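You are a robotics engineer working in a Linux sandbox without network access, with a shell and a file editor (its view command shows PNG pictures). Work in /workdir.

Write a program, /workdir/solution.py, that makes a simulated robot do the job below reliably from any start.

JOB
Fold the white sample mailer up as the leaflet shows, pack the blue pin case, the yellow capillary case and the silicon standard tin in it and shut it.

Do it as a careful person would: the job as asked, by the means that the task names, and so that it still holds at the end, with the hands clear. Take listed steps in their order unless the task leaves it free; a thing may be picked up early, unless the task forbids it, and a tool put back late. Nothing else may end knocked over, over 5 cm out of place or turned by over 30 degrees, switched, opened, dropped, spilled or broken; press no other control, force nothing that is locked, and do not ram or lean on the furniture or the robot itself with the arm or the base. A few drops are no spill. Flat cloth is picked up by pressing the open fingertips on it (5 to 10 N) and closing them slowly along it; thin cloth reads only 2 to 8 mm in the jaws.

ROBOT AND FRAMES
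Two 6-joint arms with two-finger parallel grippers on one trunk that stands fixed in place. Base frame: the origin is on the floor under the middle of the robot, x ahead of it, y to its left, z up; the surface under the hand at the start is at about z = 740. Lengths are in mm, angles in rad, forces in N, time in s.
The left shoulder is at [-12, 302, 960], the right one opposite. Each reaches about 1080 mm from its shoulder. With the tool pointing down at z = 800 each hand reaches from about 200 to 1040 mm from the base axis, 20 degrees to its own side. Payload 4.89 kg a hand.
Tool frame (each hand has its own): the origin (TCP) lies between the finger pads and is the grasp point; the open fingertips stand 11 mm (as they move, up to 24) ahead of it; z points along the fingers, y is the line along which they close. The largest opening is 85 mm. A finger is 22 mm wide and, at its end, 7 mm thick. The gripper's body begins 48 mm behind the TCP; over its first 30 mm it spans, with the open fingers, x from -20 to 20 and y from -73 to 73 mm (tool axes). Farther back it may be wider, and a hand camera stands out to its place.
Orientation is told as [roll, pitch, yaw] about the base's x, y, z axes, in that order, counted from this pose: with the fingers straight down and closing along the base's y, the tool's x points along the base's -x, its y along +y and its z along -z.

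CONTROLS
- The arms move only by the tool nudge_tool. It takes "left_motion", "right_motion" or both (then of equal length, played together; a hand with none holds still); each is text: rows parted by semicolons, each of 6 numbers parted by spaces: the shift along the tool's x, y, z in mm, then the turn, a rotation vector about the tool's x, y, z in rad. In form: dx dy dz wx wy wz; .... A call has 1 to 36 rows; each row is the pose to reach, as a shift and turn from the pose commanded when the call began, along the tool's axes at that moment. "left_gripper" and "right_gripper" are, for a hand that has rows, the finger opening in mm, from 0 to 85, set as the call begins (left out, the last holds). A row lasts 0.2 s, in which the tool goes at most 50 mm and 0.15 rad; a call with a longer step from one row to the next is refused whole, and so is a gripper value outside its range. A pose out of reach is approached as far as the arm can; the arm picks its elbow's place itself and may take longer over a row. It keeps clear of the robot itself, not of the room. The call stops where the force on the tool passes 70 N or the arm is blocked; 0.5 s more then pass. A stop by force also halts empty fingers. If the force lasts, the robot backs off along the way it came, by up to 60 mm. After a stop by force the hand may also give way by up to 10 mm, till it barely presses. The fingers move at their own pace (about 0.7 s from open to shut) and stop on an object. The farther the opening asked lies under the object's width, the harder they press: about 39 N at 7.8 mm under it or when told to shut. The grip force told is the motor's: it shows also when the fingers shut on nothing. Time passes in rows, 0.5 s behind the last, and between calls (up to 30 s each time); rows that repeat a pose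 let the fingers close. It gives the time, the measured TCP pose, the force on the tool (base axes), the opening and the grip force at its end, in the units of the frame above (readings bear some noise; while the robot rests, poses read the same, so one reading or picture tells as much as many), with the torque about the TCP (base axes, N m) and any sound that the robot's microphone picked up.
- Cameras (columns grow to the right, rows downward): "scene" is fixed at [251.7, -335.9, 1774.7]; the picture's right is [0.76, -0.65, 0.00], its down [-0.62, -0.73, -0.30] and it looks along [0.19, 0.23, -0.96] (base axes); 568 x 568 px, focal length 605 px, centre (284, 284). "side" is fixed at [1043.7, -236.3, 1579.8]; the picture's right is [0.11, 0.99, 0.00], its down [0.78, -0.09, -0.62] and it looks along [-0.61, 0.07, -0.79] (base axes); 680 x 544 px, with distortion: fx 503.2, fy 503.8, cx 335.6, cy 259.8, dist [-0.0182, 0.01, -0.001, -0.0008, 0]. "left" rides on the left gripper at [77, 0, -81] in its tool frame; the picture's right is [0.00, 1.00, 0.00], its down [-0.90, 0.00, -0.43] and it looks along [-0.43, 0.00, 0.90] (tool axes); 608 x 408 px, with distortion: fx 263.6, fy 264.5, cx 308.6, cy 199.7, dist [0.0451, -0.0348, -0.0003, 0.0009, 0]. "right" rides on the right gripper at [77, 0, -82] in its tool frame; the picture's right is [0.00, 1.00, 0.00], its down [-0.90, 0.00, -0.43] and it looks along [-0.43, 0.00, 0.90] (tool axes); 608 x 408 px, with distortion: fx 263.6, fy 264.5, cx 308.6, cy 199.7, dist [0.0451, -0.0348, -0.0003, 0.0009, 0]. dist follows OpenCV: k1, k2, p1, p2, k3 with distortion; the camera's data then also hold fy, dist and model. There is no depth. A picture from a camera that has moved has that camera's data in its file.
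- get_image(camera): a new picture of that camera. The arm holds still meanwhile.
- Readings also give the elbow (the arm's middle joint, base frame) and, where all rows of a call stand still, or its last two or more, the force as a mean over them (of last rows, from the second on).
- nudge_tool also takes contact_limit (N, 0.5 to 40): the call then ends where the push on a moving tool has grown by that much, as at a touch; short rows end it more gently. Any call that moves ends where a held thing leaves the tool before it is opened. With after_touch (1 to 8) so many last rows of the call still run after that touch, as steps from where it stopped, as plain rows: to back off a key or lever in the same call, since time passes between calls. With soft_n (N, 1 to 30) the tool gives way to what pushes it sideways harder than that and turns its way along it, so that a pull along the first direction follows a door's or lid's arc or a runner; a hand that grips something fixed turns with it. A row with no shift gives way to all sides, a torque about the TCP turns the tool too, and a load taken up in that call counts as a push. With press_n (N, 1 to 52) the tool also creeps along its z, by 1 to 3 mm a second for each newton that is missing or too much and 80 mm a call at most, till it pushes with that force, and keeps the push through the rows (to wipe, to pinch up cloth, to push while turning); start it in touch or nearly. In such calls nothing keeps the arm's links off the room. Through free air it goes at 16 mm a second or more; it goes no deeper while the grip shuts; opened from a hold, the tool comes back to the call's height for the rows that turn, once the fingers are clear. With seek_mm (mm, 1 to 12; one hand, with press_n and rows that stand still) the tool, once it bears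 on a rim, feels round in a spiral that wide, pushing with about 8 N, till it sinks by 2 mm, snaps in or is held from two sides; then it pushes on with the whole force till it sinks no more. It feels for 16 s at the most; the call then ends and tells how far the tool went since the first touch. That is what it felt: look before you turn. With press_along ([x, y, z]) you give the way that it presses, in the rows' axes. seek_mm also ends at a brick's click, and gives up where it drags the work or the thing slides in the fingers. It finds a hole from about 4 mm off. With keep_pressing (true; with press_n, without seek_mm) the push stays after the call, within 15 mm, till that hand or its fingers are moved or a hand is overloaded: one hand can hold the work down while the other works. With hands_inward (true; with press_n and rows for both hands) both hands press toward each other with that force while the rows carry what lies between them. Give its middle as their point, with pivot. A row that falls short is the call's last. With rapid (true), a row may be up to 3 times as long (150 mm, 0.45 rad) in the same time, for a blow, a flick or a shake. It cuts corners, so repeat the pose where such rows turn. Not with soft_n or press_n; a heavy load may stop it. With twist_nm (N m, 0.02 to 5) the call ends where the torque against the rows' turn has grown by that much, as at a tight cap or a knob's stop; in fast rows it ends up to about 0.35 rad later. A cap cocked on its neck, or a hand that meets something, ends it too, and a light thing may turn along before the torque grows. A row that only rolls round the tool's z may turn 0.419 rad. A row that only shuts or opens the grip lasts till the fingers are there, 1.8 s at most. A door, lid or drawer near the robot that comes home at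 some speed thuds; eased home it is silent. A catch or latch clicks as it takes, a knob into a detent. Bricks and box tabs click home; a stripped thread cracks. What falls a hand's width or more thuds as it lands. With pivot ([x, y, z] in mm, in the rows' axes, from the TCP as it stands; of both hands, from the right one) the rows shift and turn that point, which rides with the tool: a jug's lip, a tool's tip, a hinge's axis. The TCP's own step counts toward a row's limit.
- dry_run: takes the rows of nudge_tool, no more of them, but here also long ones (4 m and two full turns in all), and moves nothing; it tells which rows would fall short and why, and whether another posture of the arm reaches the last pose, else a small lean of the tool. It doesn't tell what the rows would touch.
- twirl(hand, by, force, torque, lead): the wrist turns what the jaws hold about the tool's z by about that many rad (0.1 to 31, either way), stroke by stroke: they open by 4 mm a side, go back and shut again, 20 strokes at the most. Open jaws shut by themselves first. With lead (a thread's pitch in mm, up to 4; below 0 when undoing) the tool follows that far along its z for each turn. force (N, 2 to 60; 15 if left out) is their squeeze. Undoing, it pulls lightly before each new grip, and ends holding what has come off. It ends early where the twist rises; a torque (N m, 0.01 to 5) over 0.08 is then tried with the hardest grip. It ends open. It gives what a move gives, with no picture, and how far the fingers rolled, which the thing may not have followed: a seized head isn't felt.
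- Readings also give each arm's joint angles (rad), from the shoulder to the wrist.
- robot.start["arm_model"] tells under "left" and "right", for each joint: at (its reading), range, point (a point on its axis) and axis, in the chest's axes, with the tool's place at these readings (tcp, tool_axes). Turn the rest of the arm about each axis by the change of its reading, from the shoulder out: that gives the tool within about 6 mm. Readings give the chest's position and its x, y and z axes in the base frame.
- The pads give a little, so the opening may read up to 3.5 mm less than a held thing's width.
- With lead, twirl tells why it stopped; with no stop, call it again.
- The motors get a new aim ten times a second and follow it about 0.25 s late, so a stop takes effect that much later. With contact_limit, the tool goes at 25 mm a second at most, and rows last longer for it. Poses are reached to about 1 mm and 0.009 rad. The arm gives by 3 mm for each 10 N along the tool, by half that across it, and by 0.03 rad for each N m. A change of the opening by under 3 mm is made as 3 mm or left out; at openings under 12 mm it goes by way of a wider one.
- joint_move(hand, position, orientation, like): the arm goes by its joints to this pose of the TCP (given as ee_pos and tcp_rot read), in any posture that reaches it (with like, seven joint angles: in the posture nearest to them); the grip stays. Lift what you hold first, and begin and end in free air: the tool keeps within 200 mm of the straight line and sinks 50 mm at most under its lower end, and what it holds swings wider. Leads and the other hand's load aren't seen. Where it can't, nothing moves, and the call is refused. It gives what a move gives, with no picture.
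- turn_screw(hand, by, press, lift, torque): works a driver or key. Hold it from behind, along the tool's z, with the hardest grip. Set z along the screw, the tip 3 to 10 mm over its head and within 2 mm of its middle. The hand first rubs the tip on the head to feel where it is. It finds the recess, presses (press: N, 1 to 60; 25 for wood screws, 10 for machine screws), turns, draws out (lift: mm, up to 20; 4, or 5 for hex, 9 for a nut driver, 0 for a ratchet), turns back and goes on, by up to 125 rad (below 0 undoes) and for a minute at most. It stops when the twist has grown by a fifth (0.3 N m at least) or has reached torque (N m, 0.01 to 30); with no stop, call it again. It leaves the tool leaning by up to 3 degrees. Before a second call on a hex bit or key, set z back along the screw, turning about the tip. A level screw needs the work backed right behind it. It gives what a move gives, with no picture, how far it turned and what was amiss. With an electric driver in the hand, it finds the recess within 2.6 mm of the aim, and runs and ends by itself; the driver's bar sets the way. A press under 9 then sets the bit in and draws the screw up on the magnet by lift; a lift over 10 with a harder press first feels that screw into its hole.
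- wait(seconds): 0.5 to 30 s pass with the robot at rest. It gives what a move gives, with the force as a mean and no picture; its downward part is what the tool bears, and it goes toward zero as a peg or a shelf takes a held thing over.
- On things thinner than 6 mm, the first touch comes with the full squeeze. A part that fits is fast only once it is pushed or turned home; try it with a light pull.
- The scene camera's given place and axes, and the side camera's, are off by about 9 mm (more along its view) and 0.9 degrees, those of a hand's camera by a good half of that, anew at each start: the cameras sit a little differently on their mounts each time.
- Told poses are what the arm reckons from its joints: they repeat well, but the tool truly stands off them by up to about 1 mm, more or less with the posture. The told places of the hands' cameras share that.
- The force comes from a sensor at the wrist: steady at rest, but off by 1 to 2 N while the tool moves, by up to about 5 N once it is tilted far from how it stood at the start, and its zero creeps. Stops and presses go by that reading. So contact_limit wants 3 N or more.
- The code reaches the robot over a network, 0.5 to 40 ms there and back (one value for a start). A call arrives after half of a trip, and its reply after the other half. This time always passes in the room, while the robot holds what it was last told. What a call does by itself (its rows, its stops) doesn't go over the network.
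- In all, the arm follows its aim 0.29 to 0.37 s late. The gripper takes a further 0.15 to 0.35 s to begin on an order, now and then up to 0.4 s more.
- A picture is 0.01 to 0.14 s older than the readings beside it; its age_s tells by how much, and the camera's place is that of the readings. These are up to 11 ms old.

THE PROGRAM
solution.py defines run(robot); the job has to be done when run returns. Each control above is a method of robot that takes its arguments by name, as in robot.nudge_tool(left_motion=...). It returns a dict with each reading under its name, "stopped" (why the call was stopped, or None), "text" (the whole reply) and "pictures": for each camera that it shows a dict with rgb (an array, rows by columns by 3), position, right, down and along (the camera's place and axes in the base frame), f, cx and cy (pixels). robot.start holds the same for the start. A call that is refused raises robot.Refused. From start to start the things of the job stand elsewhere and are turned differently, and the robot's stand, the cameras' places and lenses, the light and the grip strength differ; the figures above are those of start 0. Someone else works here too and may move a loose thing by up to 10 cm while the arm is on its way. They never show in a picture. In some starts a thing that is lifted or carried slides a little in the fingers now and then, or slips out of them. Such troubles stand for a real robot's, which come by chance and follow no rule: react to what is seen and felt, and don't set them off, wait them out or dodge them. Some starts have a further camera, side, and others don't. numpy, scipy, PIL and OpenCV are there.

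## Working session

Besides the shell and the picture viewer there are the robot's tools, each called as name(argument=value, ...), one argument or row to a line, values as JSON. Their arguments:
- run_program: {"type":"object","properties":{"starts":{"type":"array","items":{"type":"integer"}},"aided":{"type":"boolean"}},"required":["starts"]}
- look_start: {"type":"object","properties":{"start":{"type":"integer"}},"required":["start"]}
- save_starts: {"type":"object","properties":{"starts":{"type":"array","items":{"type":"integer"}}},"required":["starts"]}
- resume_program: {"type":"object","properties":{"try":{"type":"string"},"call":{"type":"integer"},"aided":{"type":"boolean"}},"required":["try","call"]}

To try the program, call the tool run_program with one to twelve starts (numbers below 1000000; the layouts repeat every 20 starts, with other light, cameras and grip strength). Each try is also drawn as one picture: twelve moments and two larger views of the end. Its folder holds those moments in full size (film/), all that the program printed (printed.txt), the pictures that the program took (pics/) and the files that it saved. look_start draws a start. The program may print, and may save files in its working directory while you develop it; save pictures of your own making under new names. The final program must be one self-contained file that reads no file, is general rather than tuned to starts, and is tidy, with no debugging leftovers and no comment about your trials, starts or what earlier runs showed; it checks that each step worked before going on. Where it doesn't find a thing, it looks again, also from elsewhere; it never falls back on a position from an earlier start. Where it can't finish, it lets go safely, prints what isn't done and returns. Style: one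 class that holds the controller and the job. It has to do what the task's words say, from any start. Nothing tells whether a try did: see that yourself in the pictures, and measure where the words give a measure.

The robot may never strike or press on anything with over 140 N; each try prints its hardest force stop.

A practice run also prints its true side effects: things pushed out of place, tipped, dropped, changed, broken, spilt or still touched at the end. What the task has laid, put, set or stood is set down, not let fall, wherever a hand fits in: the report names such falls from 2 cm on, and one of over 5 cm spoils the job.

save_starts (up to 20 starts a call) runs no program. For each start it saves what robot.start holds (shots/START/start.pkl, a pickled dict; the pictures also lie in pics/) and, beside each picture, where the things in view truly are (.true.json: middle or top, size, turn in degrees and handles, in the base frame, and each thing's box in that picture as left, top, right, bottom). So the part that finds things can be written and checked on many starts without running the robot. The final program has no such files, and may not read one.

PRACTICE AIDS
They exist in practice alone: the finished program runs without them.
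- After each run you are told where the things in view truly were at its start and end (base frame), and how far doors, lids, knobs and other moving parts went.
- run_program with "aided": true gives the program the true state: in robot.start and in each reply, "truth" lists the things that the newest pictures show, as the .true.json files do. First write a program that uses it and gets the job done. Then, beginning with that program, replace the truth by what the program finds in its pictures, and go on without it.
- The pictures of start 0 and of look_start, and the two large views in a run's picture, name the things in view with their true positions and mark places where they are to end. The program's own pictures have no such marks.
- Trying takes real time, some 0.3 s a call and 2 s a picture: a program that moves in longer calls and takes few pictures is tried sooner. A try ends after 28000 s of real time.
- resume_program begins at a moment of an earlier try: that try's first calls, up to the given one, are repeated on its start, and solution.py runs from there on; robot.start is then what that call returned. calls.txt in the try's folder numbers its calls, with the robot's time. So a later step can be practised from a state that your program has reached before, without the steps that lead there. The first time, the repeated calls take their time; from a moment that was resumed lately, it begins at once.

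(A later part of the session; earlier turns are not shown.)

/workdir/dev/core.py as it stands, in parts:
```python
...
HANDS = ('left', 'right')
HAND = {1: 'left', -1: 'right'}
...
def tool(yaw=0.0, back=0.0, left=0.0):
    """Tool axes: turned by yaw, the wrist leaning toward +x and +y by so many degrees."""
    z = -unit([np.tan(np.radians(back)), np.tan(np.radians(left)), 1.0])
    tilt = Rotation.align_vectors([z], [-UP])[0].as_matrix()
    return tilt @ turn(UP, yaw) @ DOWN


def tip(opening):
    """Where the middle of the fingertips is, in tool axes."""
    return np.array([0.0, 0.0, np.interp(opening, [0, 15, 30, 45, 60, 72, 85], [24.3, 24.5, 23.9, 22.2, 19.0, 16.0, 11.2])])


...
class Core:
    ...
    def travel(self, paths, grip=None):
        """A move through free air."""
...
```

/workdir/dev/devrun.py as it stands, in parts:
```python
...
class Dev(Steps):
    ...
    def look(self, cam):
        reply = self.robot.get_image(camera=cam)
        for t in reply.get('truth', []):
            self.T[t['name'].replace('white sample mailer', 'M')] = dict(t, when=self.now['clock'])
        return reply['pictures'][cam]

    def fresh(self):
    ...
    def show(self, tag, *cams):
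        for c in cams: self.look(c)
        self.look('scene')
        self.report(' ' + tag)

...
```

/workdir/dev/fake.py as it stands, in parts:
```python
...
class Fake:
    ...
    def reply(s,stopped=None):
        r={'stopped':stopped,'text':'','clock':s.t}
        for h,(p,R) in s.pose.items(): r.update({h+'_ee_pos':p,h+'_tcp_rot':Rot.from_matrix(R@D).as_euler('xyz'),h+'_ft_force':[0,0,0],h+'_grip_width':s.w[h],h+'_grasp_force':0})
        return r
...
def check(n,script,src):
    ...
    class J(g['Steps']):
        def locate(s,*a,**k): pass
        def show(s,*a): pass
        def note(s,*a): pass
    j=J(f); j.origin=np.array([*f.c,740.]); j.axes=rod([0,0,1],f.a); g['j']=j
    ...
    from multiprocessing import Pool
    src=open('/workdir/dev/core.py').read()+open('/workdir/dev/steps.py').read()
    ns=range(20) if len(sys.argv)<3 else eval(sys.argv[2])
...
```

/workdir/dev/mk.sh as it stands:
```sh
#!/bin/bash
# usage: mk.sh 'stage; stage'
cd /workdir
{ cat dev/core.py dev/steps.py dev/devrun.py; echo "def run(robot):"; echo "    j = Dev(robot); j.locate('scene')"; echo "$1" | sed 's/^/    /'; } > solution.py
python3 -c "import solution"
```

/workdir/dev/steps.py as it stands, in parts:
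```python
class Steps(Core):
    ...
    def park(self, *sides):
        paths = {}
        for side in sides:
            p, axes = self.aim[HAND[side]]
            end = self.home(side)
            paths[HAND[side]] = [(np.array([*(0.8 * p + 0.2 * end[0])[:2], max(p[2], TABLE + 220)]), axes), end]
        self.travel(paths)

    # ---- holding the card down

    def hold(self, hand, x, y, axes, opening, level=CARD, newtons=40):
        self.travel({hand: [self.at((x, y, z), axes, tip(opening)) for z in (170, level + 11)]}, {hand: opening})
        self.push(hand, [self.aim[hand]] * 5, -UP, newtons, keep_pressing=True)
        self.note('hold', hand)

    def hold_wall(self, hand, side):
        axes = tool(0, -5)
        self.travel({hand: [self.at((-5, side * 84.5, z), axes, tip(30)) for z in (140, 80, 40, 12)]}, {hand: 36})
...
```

View /tmp/s.png

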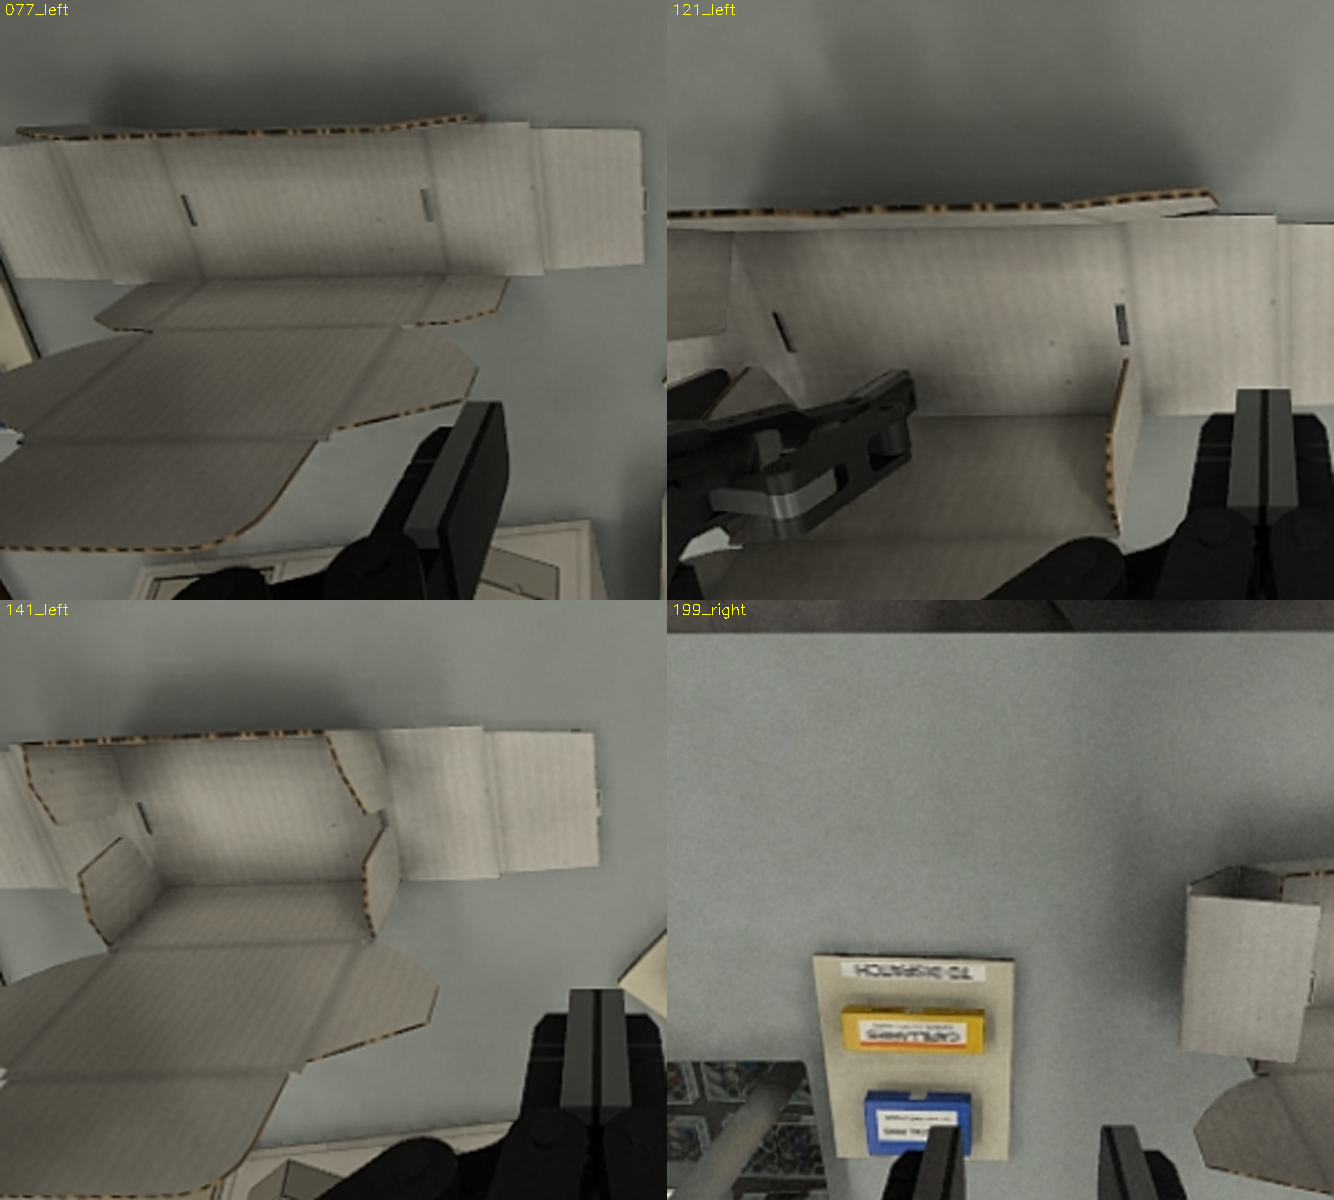

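```bash
cd /workdir && python3 - <<'EOF'
s=open('dev/steps.py').read()
s=s.replace('''    # ---- holding the card down
''','''    def survey(self):
        self.park(1, -1)
        views = [self.look(hand) for hand in HANDS]
        middle = self.origin + self.axes @ [60, 0, 0]
        for side in (1, -1):
            for x, y, z, yaw, back in ((20, 130, 250, -90, 0), (60, 70, 240, 0, 20), (0, 0, 270, 80, 0), (-60, 90, 200, -20, -15)):
                axes = tool(side * yaw, back)
                self.travel({HAND[side]: [(middle + [x, side * y, z] - axes @ tip(0), axes)]}, {HAND[side]: 85})
                views.append(self.look(HAND[side]))
            self.park(side)
        return views

    # ---- holding the card down
''')
open('dev/steps.py','w').write(s)
s=open('dev/devrun.py').read()
s=s.replace('''        return reply['pictures'][cam]
''','''        pic = reply['pictures'][cam]
        if cam != 'scene':
            import pickle
            self.count = getattr(self, 'count', 0) + 1
            pickle.dump(dict(pic={k: v for k, v in pic.items() if k != 'rgb'}, png=cv2.imencode('.png', pic['rgb'])[1], cam=cam, truth=reply.get('truth'), now={k: v for k, v in self.now.items() if k not in ('pictures', 'text', 'truth', 'arm_model')}), open('v%03d.pkl' % self.count, 'wb'))
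        return pic
''')
open('dev/devrun.py','w').write(s)
s=open('dev/fake.py').read()
s=s.replace("        def show(s,*a): pass","        def show(s,*a): pass\n        def look(s,*a): pass")
open('dev/fake.py','w').write(s)
EOF
python3 dev/fake.py "j.survey()"; bash dev/mk.sh "j.survey()"
```

```text
0(-32) t=28 
1(11) t=28 
2(16) t=28 
3(1) t=29 
4(-8) t=28 
5(0) t=28 
6(4) t=28 
7(14) t=28 
8(-7) t=28 
9(7) t=28 
10(17) t=28 
11(4) t=28 
12(0) t=28 
13(-50) t=29 
14(2) t=28 
15(32) t=29 
16(18) t=29 
17(-23) t=28 
18(-29) t=28 
19(-27) t=28 
```

run_program(
  starts=[13,20,47,12],
  aided=true,
)

```text
start 13: the program ran to its end; ended at 31 s after 22 calls; force stops 0; side effects: none; picture: runs/036_start13/film.png
truly, at the start (base frame, mm): white sample mailer middle [406.0, 83.0, 741.0], turned -140.0 degrees; blue pin case middle [484.0, -327.0, 756.0], turned 114.0 degrees; white sample mailer inside top [409.0, 80.0, 743.0], turned -140.0 degrees; yellow capillary case middle [557.0, -295.0, 756.0], turned 114.0 degrees; silicon standard tin middle [498.0, 331.0, 756.0], turned -151.0 degrees; dispatch board middle [525.0, -309.0, 744.0], turned 114.0 degrees; blue lab t-shirt middle [777.0, 339.0, 788.0], its own corners (two of the hem, then the upper outer ends) [[769.0, 433.0, 748.0], [796.0, 328.0, 746.0], [648.0, 418.0, 756.0], [837.0, 408.0, 745.0]], the middle of its top edge [745.0, 228.0, 748.0], 12% lying open; white sample mailer left inner wall middle [557.0, 209.0, 741.0], turned to -0.0 degrees (shut 90.0, open 0.0); laundry basket middle [755.0, 330.0, 785.0], turned -180.0 degrees; mailer leaflet middle [773.0, -28.0, 873.0], turned -95.0 degrees; lint-free cloth middle [617.0, -598.0, 851.0], its own corners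 [[712.0, -662.0, 851.0], [681.0, -508.0, 852.0], [526.0, -536.0, 853.0], [557.0, -690.0, 851.0]], 100% lying open; white sample mailer left wall top middle [529.0, 185.0, 741.0], turned to -0.0 degrees (shut 90.0, open 0.0); sponge middle [810.0, -600.0, 866.0]; standards board middle [494.0, 340.0, 744.0], turned -151.0 degrees; white sample mailer left outer wall middle [500.0, 161.0, 741.0], turned to -0.0 degrees (shut 90.0, open 0.0); white sample mailer tuck flap middle [566.0, -109.0, 741.0], turned to -0.0 degrees (shut 90.0, open 0.0)
truly, at the end (base frame, mm): white sample mailer middle [406.0, 83.0, 741.0], turned -140.0 degrees; blue pin case middle [484.0, -327.0, 756.0], turned 114.0 degrees; white sample mailer inside top [409.0, 80.0, 743.0], turned -140.0 degrees; yellow capillary case middle [557.0, -295.0, 756.0], turned 114.0 degrees; silicon standard tin middle [498.0, 331.0, 756.0], turned -151.0 degrees; white sample mailer right lid wing middle [436.0, -112.0, 741.0], turned to 0.0 degrees (shut 90.0, open 0.0); white sample mailer right back ear middle [377.0, -50.0, 741.0], turned to 0.0 degrees (shut 90.0, open 0.0); white sample mailer left front ear middle [435.0, 217.0, 741.0], turned to -0.0 degrees (shut 90.0, open 0.0); standards board middle [494.0, 340.0, 744.0], turned -151.0 degrees; white sample mailer right wall top middle [283.0, -19.0, 741.0], turned to -0.0 degrees (shut 90.0, open 0.0); white sample mailer right inner wall middle [255.0, -42.0, 741.0], turned to -0.0 degrees (shut 90.0, open 0.0); white sample mailer right outer wall middle [312.0, 5.0, 741.0], turned to -0.0 degrees (shut 90.0, open 0.0); white sample mailer front wall middle [352.0, 149.0, 741.0], turned to 0.0 degrees (shut 90.0, open 0.0); white sample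 mailer lid middle [515.0, -47.0, 741.0], turned to -0.0 degrees (shut 90.0, open 0.0); white sample mailer back wall middle [461.0, 17.0, 741.0], turned to -0.0 degrees (shut 90.0, open 0.0); white sample mailer tuck flap middle [566.0, -109.0, 741.0], turned to -0.0 degrees (shut 90.0, open 0.0)
truly, parts that move: white sample mailer left inner wall turns from 90 (shut) to 0 (open) degrees: -0 at the start, -0 to -0 on the way, -0 at the end; white sample mailer left wall top turns from 90 (shut) to 0 (open) degrees: -0 at the start, -0 to -0 on the way, -0 at the end; white sample mailer left outer wall turns from 90 (shut) to 0 (open) degrees: -0 at the start, -0 to -0 on the way, -0 at the end; white sample mailer tuck flap turns from 90 (shut) to 0 (open) degrees: -0 at the start, -0 to -0 on the way, -0 at the end; white sample mailer right lid wing turns from 90 (shut) to 0 (open) degrees: 0 at the start, 0 to 0 on the way, 0 at the end; white sample mailer right back ear turns from 90 (shut) to 0 (open) degrees: 0 at the start, 0 to 0 on the way, 0 at the end; white sample mailer left front ear turns from 90 (shut) to 0 (open) degrees: -0 at the start, -0 to -0 on the way, -0 at the end; white sample mailer right wall top turns from 90 (shut) to 0 (open) degrees: -0 at the start, -0 to -0 on the way, -0 at the end

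start 20: the program ran to its end; ended at 30 s after 22 calls; force stops 0; side effects: none; picture: runs/036_start20/film.png
truly, at the start (base frame, mm): white sample mailer middle [463.0, -155.0, 741.0], turned -122.0 degrees; blue pin case middle [404.0, -446.0, 756.0], turned 47.0 degrees; white sample mailer inside top [466.0, -157.0, 743.0], turned -122.0 degrees; yellow capillary case middle [462.0, -501.0, 756.0], turned 47.0 degrees; silicon standard tin middle [561.0, 222.0, 756.0], turned -110.0 degrees; dispatch board middle [436.0, -477.0, 744.0], turned 47.0 degrees; lint-free cloth middle [667.0, -698.0, 851.0], its own corners [[762.0, -762.0, 851.0], [731.0, -608.0, 852.0], [576.0, -636.0, 853.0], [607.0, -790.0, 851.0]], 100% lying open; white sample mailer left wall top middle [548.0, -20.0, 741.0], turned to -0.0 degrees (shut 90.0, open 0.0); white sample mailer left outer wall middle [528.0, -51.0, 741.0], turned to -0.0 degrees (shut 90.0, open 0.0); white sample mailer left inner wall middle [568.0, 11.0, 741.0], turned to -0.0 degrees (shut 90.0, open 0.0); white sample mailer left back ear middle [591.0, -109.0, 741.0], turned to 0.0 degrees (shut 90.0, open 0.0); white sample mailer right lid wing middle [551.0, -332.0, 741.0], turned to 0.0 degrees (shut 90.0, open 0.0); white sample mailer left front ear middle [449.0, -19.0, 741.0], turned to -0.0 degrees (shut 90.0, open 0.0); white sample mailer left lid wing middle [660.0, -159.0, 741.0], turned to 0.0 degrees (shut 90.0, open 0.0); white sample mailer right back ear middle [476.0, -291.0, 741.0], turned to 0.0 degrees (shut 90.0, open 0.0); white sample mailer back wall middle [535.0, -201.0, 741.0], turned to -0.0 degrees (shut 90.0, open 0.0)
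truly, at the end (base frame, mm): white sample mailer middle [463.0, -155.0, 741.0], turned -122.0 degrees; blue pin case middle [404.0, -446.0, 756.0], turned 47.0 degrees; white sample mailer inside top [466.0, -157.0, 743.0], turned -122.0 degrees; yellow capillary case middle [462.0, -501.0, 756.0], turned 47.0 degrees; silicon standard tin middle [561.0, 222.0, 756.0], turned -110.0 degrees; dispatch board middle [436.0, -477.0, 744.0], turned 47.0 degrees; white sample mailer left front ear middle [449.0, -19.0, 741.0], turned to -0.0 degrees (shut 90.0, open 0.0); white sample mailer right inner wall middle [357.0, -321.0, 741.0], turned to -0.0 degrees (shut 90.0, open 0.0); white sample mailer right back ear middle [476.0, -291.0, 741.0], turned to 0.0 degrees (shut 90.0, open 0.0); white sample mailer right wall top middle [377.0, -290.0, 741.0], turned to -0.0 degrees (shut 90.0, open 0.0); white sample mailer right lid wing middle [551.0, -332.0, 741.0], turned to 0.0 degrees (shut 90.0, open 0.0); white sample mailer right outer wall middle [397.0, -258.0, 741.0], turned to -0.0 degrees (shut 90.0, open 0.0); white sample mailer left wall top middle [548.0, -20.0, 741.0], turned to -0.0 degrees (shut 90.0, open 0.0); white sample mailer left inner wall middle [568.0, 11.0, 741.0], turned to -0.0 degrees (shut 90.0, open 0.0); white sample mailer left outer wall middle [528.0, -51.0, 741.0], turned to -0.0 degrees (shut 90.0, open 0.0); standards board middle [551.0, 226.0, 744.0], turned -110.0 degrees
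truly, parts that move: white sample mailer left wall top turns from 90 (shut) to 0 (open) degrees: -0 at the start, -0 to -0 on the way, -0 at the end; white sample mailer left outer wall turns from 90 (shut) to 0 (open) degrees: -0 at the start, -0 to -0 on the way, -0 at the end; white sample mailer left inner wall turns from 90 (shut) to 0 (open) degrees: -0 at the start, -0 to -0 on the way, -0 at the end; white sample mailer left back ear turns from 90 (shut) to 0 (open) degrees: 0 at the start, 0 to 0 on the way, 0 at the end; white sample mailer right lid wing turns from 90 (shut) to 0 (open) degrees: 0 at the start, 0 to 0 on the way, 0 at the end; white sample mailer left front ear turns from 90 (shut) to 0 (open) degrees: -0 at the start, -0 to -0 on the way, -0 at the end; white sample mailer left lid wing turns from 90 (shut) to 0 (open) degrees: 0 at the start, 0 to 0 on the way, 0 at the end; white sample mailer right back ear turns from 90 (shut) to 0 (open) degrees: 0 at the start, 0 to 0 on the way, 0 at the end

start 47: the program ran to its end; ended at 30 s after 22 calls; force stops 0; side effects: none; picture: runs/036_start47/film.png
truly, at the start (base frame, mm): white sample mailer middle [360.0, -43.0, 741.0], turned -76.0 degrees; blue pin case middle [550.0, -373.0, 756.0], turned -31.0 degrees; white sample mailer inside top [364.0, -42.0, 743.0], turned -76.0 degrees; yellow capillary case middle [509.0, -442.0, 756.0], turned -31.0 degrees; silicon standard tin middle [500.0, 213.0, 756.0], turned -65.0 degrees; dispatch board middle [527.0, -412.0, 744.0], turned -31.0 degrees; white sample mailer left lid wing middle [499.0, 97.0, 741.0], turned to 0.0 degrees (shut 90.0, open 0.0); white sample mailer tuck flap middle [602.0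, 18.0, 741.0], turned to -0.0 degrees (shut 90.0, open 0.0); white sample mailer right inner wall middle [408.0, -233.0, 741.0], turned to -0.0 degrees (shut 90.0, open 0.0); white sample mailer lid middle [524.0, -1.0, 741.0], turned to -0.0 degrees (shut 90.0, open 0.0); white sample mailer right wall top middle [399.0, -198.0, 741.0], turned to -0.0 degrees (shut 90.0, open 0.0); white sample mailer left back ear middle [415.0, 82.0, 741.0], turned to 0.0 degrees (shut 90.0, open 0.0); white sample mailer back wall middle [443.0, -22.0, 741.0], turned to -0.0 degrees (shut 90.0, open 0.0); standards board middle [491.0, 209.0, 744.0], turned -65.0 degrees; mailer leaflet middle [754.0, -136.0, 873.0], turned -93.0 degrees; white sample mailer right lid wing middle [549.0, -101.0, 741.0], turned to 0.0 degrees (shut 90.0, open 0.0)
truly, at the end (base frame, mm): white sample mailer middle [360.0, -43.0, 741.0], turned -76.0 degrees; blue pin case middle [550.0, -373.0, 756.0], turned -31.0 degrees; white sample mailer inside top [364.0, -42.0, 743.0], turned -76.0 degrees; yellow capillary case middle [509.0, -442.0, 756.0], turned -31.0 degrees; silicon standard tin middle [500.0, 213.0, 756.0], turned -65.0 degrees; white sample mailer left inner wall middle [312.0, 147.0, 741.0], turned to -0.0 degrees (shut 90.0, open 0.0); white sample mailer left wall top middle [321.0, 112.0, 741.0], turned to -0.0 degrees (shut 90.0, open 0.0); white sample mailer right inner wall middle [408.0, -233.0, 741.0], turned to -0.0 degrees (shut 90.0, open 0.0); white sample mailer right wall top middle [399.0, -198.0, 741.0], turned to -0.0 degrees (shut 90.0, open 0.0); white sample mailer right front ear middle [305.0, -168.0, 741.0], turned to -0.0 degrees (shut 90.0, open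 0.0); white sample mailer left outer wall middle [330.0, 76.0, 741.0], turned to -0.0 degrees (shut 90.0, open 0.0); white sample mailer right outer wall middle [390.0, -162.0, 741.0], turned to -0.0 degrees (shut 90.0, open 0.0); white sample mailer left back ear middle [415.0, 82.0, 741.0], turned to 0.0 degrees (shut 90.0, open 0.0); standards board middle [491.0, 209.0, 744.0], turned -65.0 degrees; white sample mailer left front ear middle [252.0, 41.0, 741.0], turned to -0.0 degrees (shut 90.0, open 0.0); white sample mailer left lid wing middle [499.0, 97.0, 741.0], turned to 0.0 degrees (shut 90.0, open 0.0)
truly, parts that move: white sample mailer left lid wing turns from 90 (shut) to 0 (open) degrees: 0 at the start, 0 to 0 on the way, 0 at the end; white sample mailer tuck flap turns from 90 (shut) to 0 (open) degrees: -0 at the start, -0 to -0 on the way, -0 at the end; white sample mailer right inner wall turns from 90 (shut) to 0 (open) degrees: -0 at the start, -0 to -0 on the way, -0 at the end; white sample mailer lid turns from 90 (shut) to 0 (open) degrees: -0 at the start, -0 to -0 on the way, -0 at the end; white sample mailer right wall top turns from 90 (shut) to 0 (open) degrees: -0 at the start, -0 to -0 on the way, -0 at the end; white sample mailer left back ear turns from 90 (shut) to 0 (open) degrees: 0 at the start, 0 to 0 on the way, 0 at the end; white sample mailer back wall turns from 90 (shut) to 0 (open) degrees: -0 at the start, -0 to -0 on the way, -0 at the end; white sample mailer right lid wing turns from 90 (shut) to 0 (open) degrees: 0 at the start, 0 to 0 on the way, 0 at the end

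start 12: the program ran to its end; ended at 29 s after 22 calls; force stops 0; side effects: none; picture: runs/036_start12/film.png
truly, at the start (base frame, mm): white sample mailer middle [466.0, 17.0, 741.0], turned -90.0 degrees; blue pin case middle [616.0, -293.0, 756.0], turned -92.0 degrees; white sample mailer inside top [470.0, 17.0, 743.0], turned -90.0 degrees; yellow capillary case middle [536.0, -290.0, 756.0], turned -92.0 degrees; silicon standard tin middle [590.0, 328.0, 756.0], turned 141.0 degrees; dispatch board middle [571.0, -291.0, 744.0], turned -92.0 degrees; lint-free cloth middle [716.0, -548.0, 851.0], its own corners [[811.0, -612.0, 851.0], [781.0, -458.0, 852.0], [626.0, -486.0, 853.0], [657.0, -640.0, 851.0]], 100% lying open; white sample mailer left lid wing middle [634.0, 120.0, 741.0], turned to 0.0 degrees (shut 90.0, open 0.0); white sample mailer left back ear middle [549.0, 125.0, 741.0], turned to 0.0 degrees (shut 90.0, open 0.0); standards board middle [597.0, 336.0, 744.0], turned 141.0 degrees; white sample mailer right inner wall middle [468.0, -179.0, 741.0], turned to -0.0 degrees (shut 90.0, open 0.0); white sample mailer left inner wall middle [464.0, 213.0, 741.0], turned to -0.0 degrees (shut 90.0, open 0.0); white sample mailer left wall top middle [465.0, 177.0, 741.0], turned to -0.0 degrees (shut 90.0, open 0.0); white sample mailer left outer wall middle [465.0, 139.0, 741.0], turned to -0.0 degrees (shut 90.0, open 0.0); white sample mailer right wall top middle [468.0, -143.0, 741.0], turned to -0.0 degrees (shut 90.0, open 0.0); white sample mailer lid middle [636.0, 18.0, 741.0], turned to -0.0 degrees (shut 90.0, open 0.0)
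truly, at the end (base frame, mm): white sample mailer middle [466.0, 17.0, 741.0], turned -90.0 degrees; blue pin case middle [616.0, -293.0, 756.0], turned -92.0 degrees; white sample mailer inside top [470.0, 17.0, 743.0], turned -90.0 degrees; yellow capillary case middle [536.0, -290.0, 756.0], turned -92.0 degrees; silicon standard tin middle [590.0, 328.0, 756.0], turned 141.0 degrees; white sample mailer right inner wall middle [468.0, -179.0, 741.0], turned to -0.0 degrees (shut 90.0, open 0.0); white sample mailer left inner wall middle [464.0, 213.0, 741.0], turned to -0.0 degrees (shut 90.0, open 0.0); white sample mailer right wall top middle [468.0, -143.0, 741.0], turned to -0.0 degrees (shut 90.0, open 0.0); white sample mailer left wall top middle [465.0, 177.0, 741.0], turned to -0.0 degrees (shut 90.0, open 0.0); white sample mailer right outer wall middle [467.0, -106.0, 741.0], turned to -0.0 degrees (shut 90.0, open 0.0); white sample mailer left outer wall middle [465.0, 139.0, 741.0], turned to -0.0 degrees (shut 90.0, open 0.0); white sample mailer right front ear middle [383.0, -91.0, 741.0], turned to -0.0 degrees (shut 90.0, open 0.0); white sample mailer left front ear middle [381.0, 124.0, 741.0], turned to -0.0 degrees (shut 90.0, open 0.0); dispatch board middle [571.0, -291.0, 744.0], turned -92.0 degrees; white sample mailer left back ear middle [549.0, 125.0, 741.0], turned to 0.0 degrees (shut 90.0, open 0.0); white sample mailer right back ear middle [551.0, -90.0, 741.0], turned to 0.0 degrees (shut 90.0, open 0.0)
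truly, parts that move: white sample mailer left lid wing turns from 90 (shut) to 0 (open) degrees: 0 at the start, 0 to 0 on the way, 0 at the end; white sample mailer left back ear turns from 90 (shut) to 0 (open) degrees: 0 at the start, 0 to 0 on the way, 0 at the end; white sample mailer right inner wall turns from 90 (shut) to 0 (open) degrees: -0 at the start, -0 to -0 on the way, -0 at the end; white sample mailer left inner wall turns from 90 (shut) to 0 (open) degrees: -0 at the start, -0 to -0 on the way, -0 at the end; white sample mailer left wall top turns from 90 (shut) to 0 (open) degrees: -0 at the start, -0 to -0 on the way, -0 at the end; white sample mailer left outer wall turns from 90 (shut) to 0 (open) degrees: -0 at the start, -0 to -0 on the way, -0 at the end; white sample mailer right wall top turns from 90 (shut) to 0 (open) degrees: -0 at the start, -0 to -0 on the way, -0 at the end; white sample mailer lid turns from 90 (shut) to 0 (open) degrees: -0 at the start, -0 to -0 on the way, -0 at the end
```

```bash
cd /workdir; ls runs | tail -4; ls runs/036_start13; cat runs/036_start13/log.txt
```

```text
036_start12
036_start13
036_start20
036_start47
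calls.txt
film
film.png
log.txt
pics
printed.txt
solution.py
v001.pkl
v002.pkl
v003.pkl
v004.pkl
v005.pkl
v006.pkl
v007.pkl
v008.pkl
v009.pkl
v010.pkl
loc t=0 [406.0, 83.0, 741.0] -140.0  
```

```bash
cd /workdir && cat > dev/data.py <<'EOF'
import pickle, glob, cv2, numpy as np
def load(f):
    d=pickle.load(open(f,'rb')); d['pic']['rgb']=cv2.imdecode(d['png'],1); d['T']={t['name'].replace('white sample mailer','M'):t for t in d['truth'] or []}; return d
def run(name): return [load(f) for f in sorted(glob.glob('/workdir/runs/%s/v*.pkl'%name))]
def grid(ims,cols,path='/tmp/s.png',scale=1):
    ims=[cv2.resize(i,None,fx=scale,fy=scale,interpolation=cv2.INTER_AREA if scale<1 else cv2.INTER_CUBIC) for i in ims]
    H=max(i.shape[0] for i in ims); W=max(i.shape[1] for i in ims); ims=[np.pad(i,((0,H-i.shape[0]),(0,W-i.shape[1]),(0,0))) for i in ims]
    while len(ims)%cols: ims.append(ims[0]*0)
    cv2.imwrite(path,np.vstack([np.hstack(ims[k:k+cols]) for k in range(0,len(ims),cols)])[:,:,::-1])
EOF
python3 - <<'EOF'
import sys; sys.path.insert(0,'/workdir/dev')
from data import *
a=run('036_start13'); b=run('036_start47'); c=run('036_start20')
grid([d['pic']['rgb'] for d in a[:6]+b[1:2]+b[6:10]+c[:1]],3,scale=0.8)
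EOF
```

```text
(no output)
```

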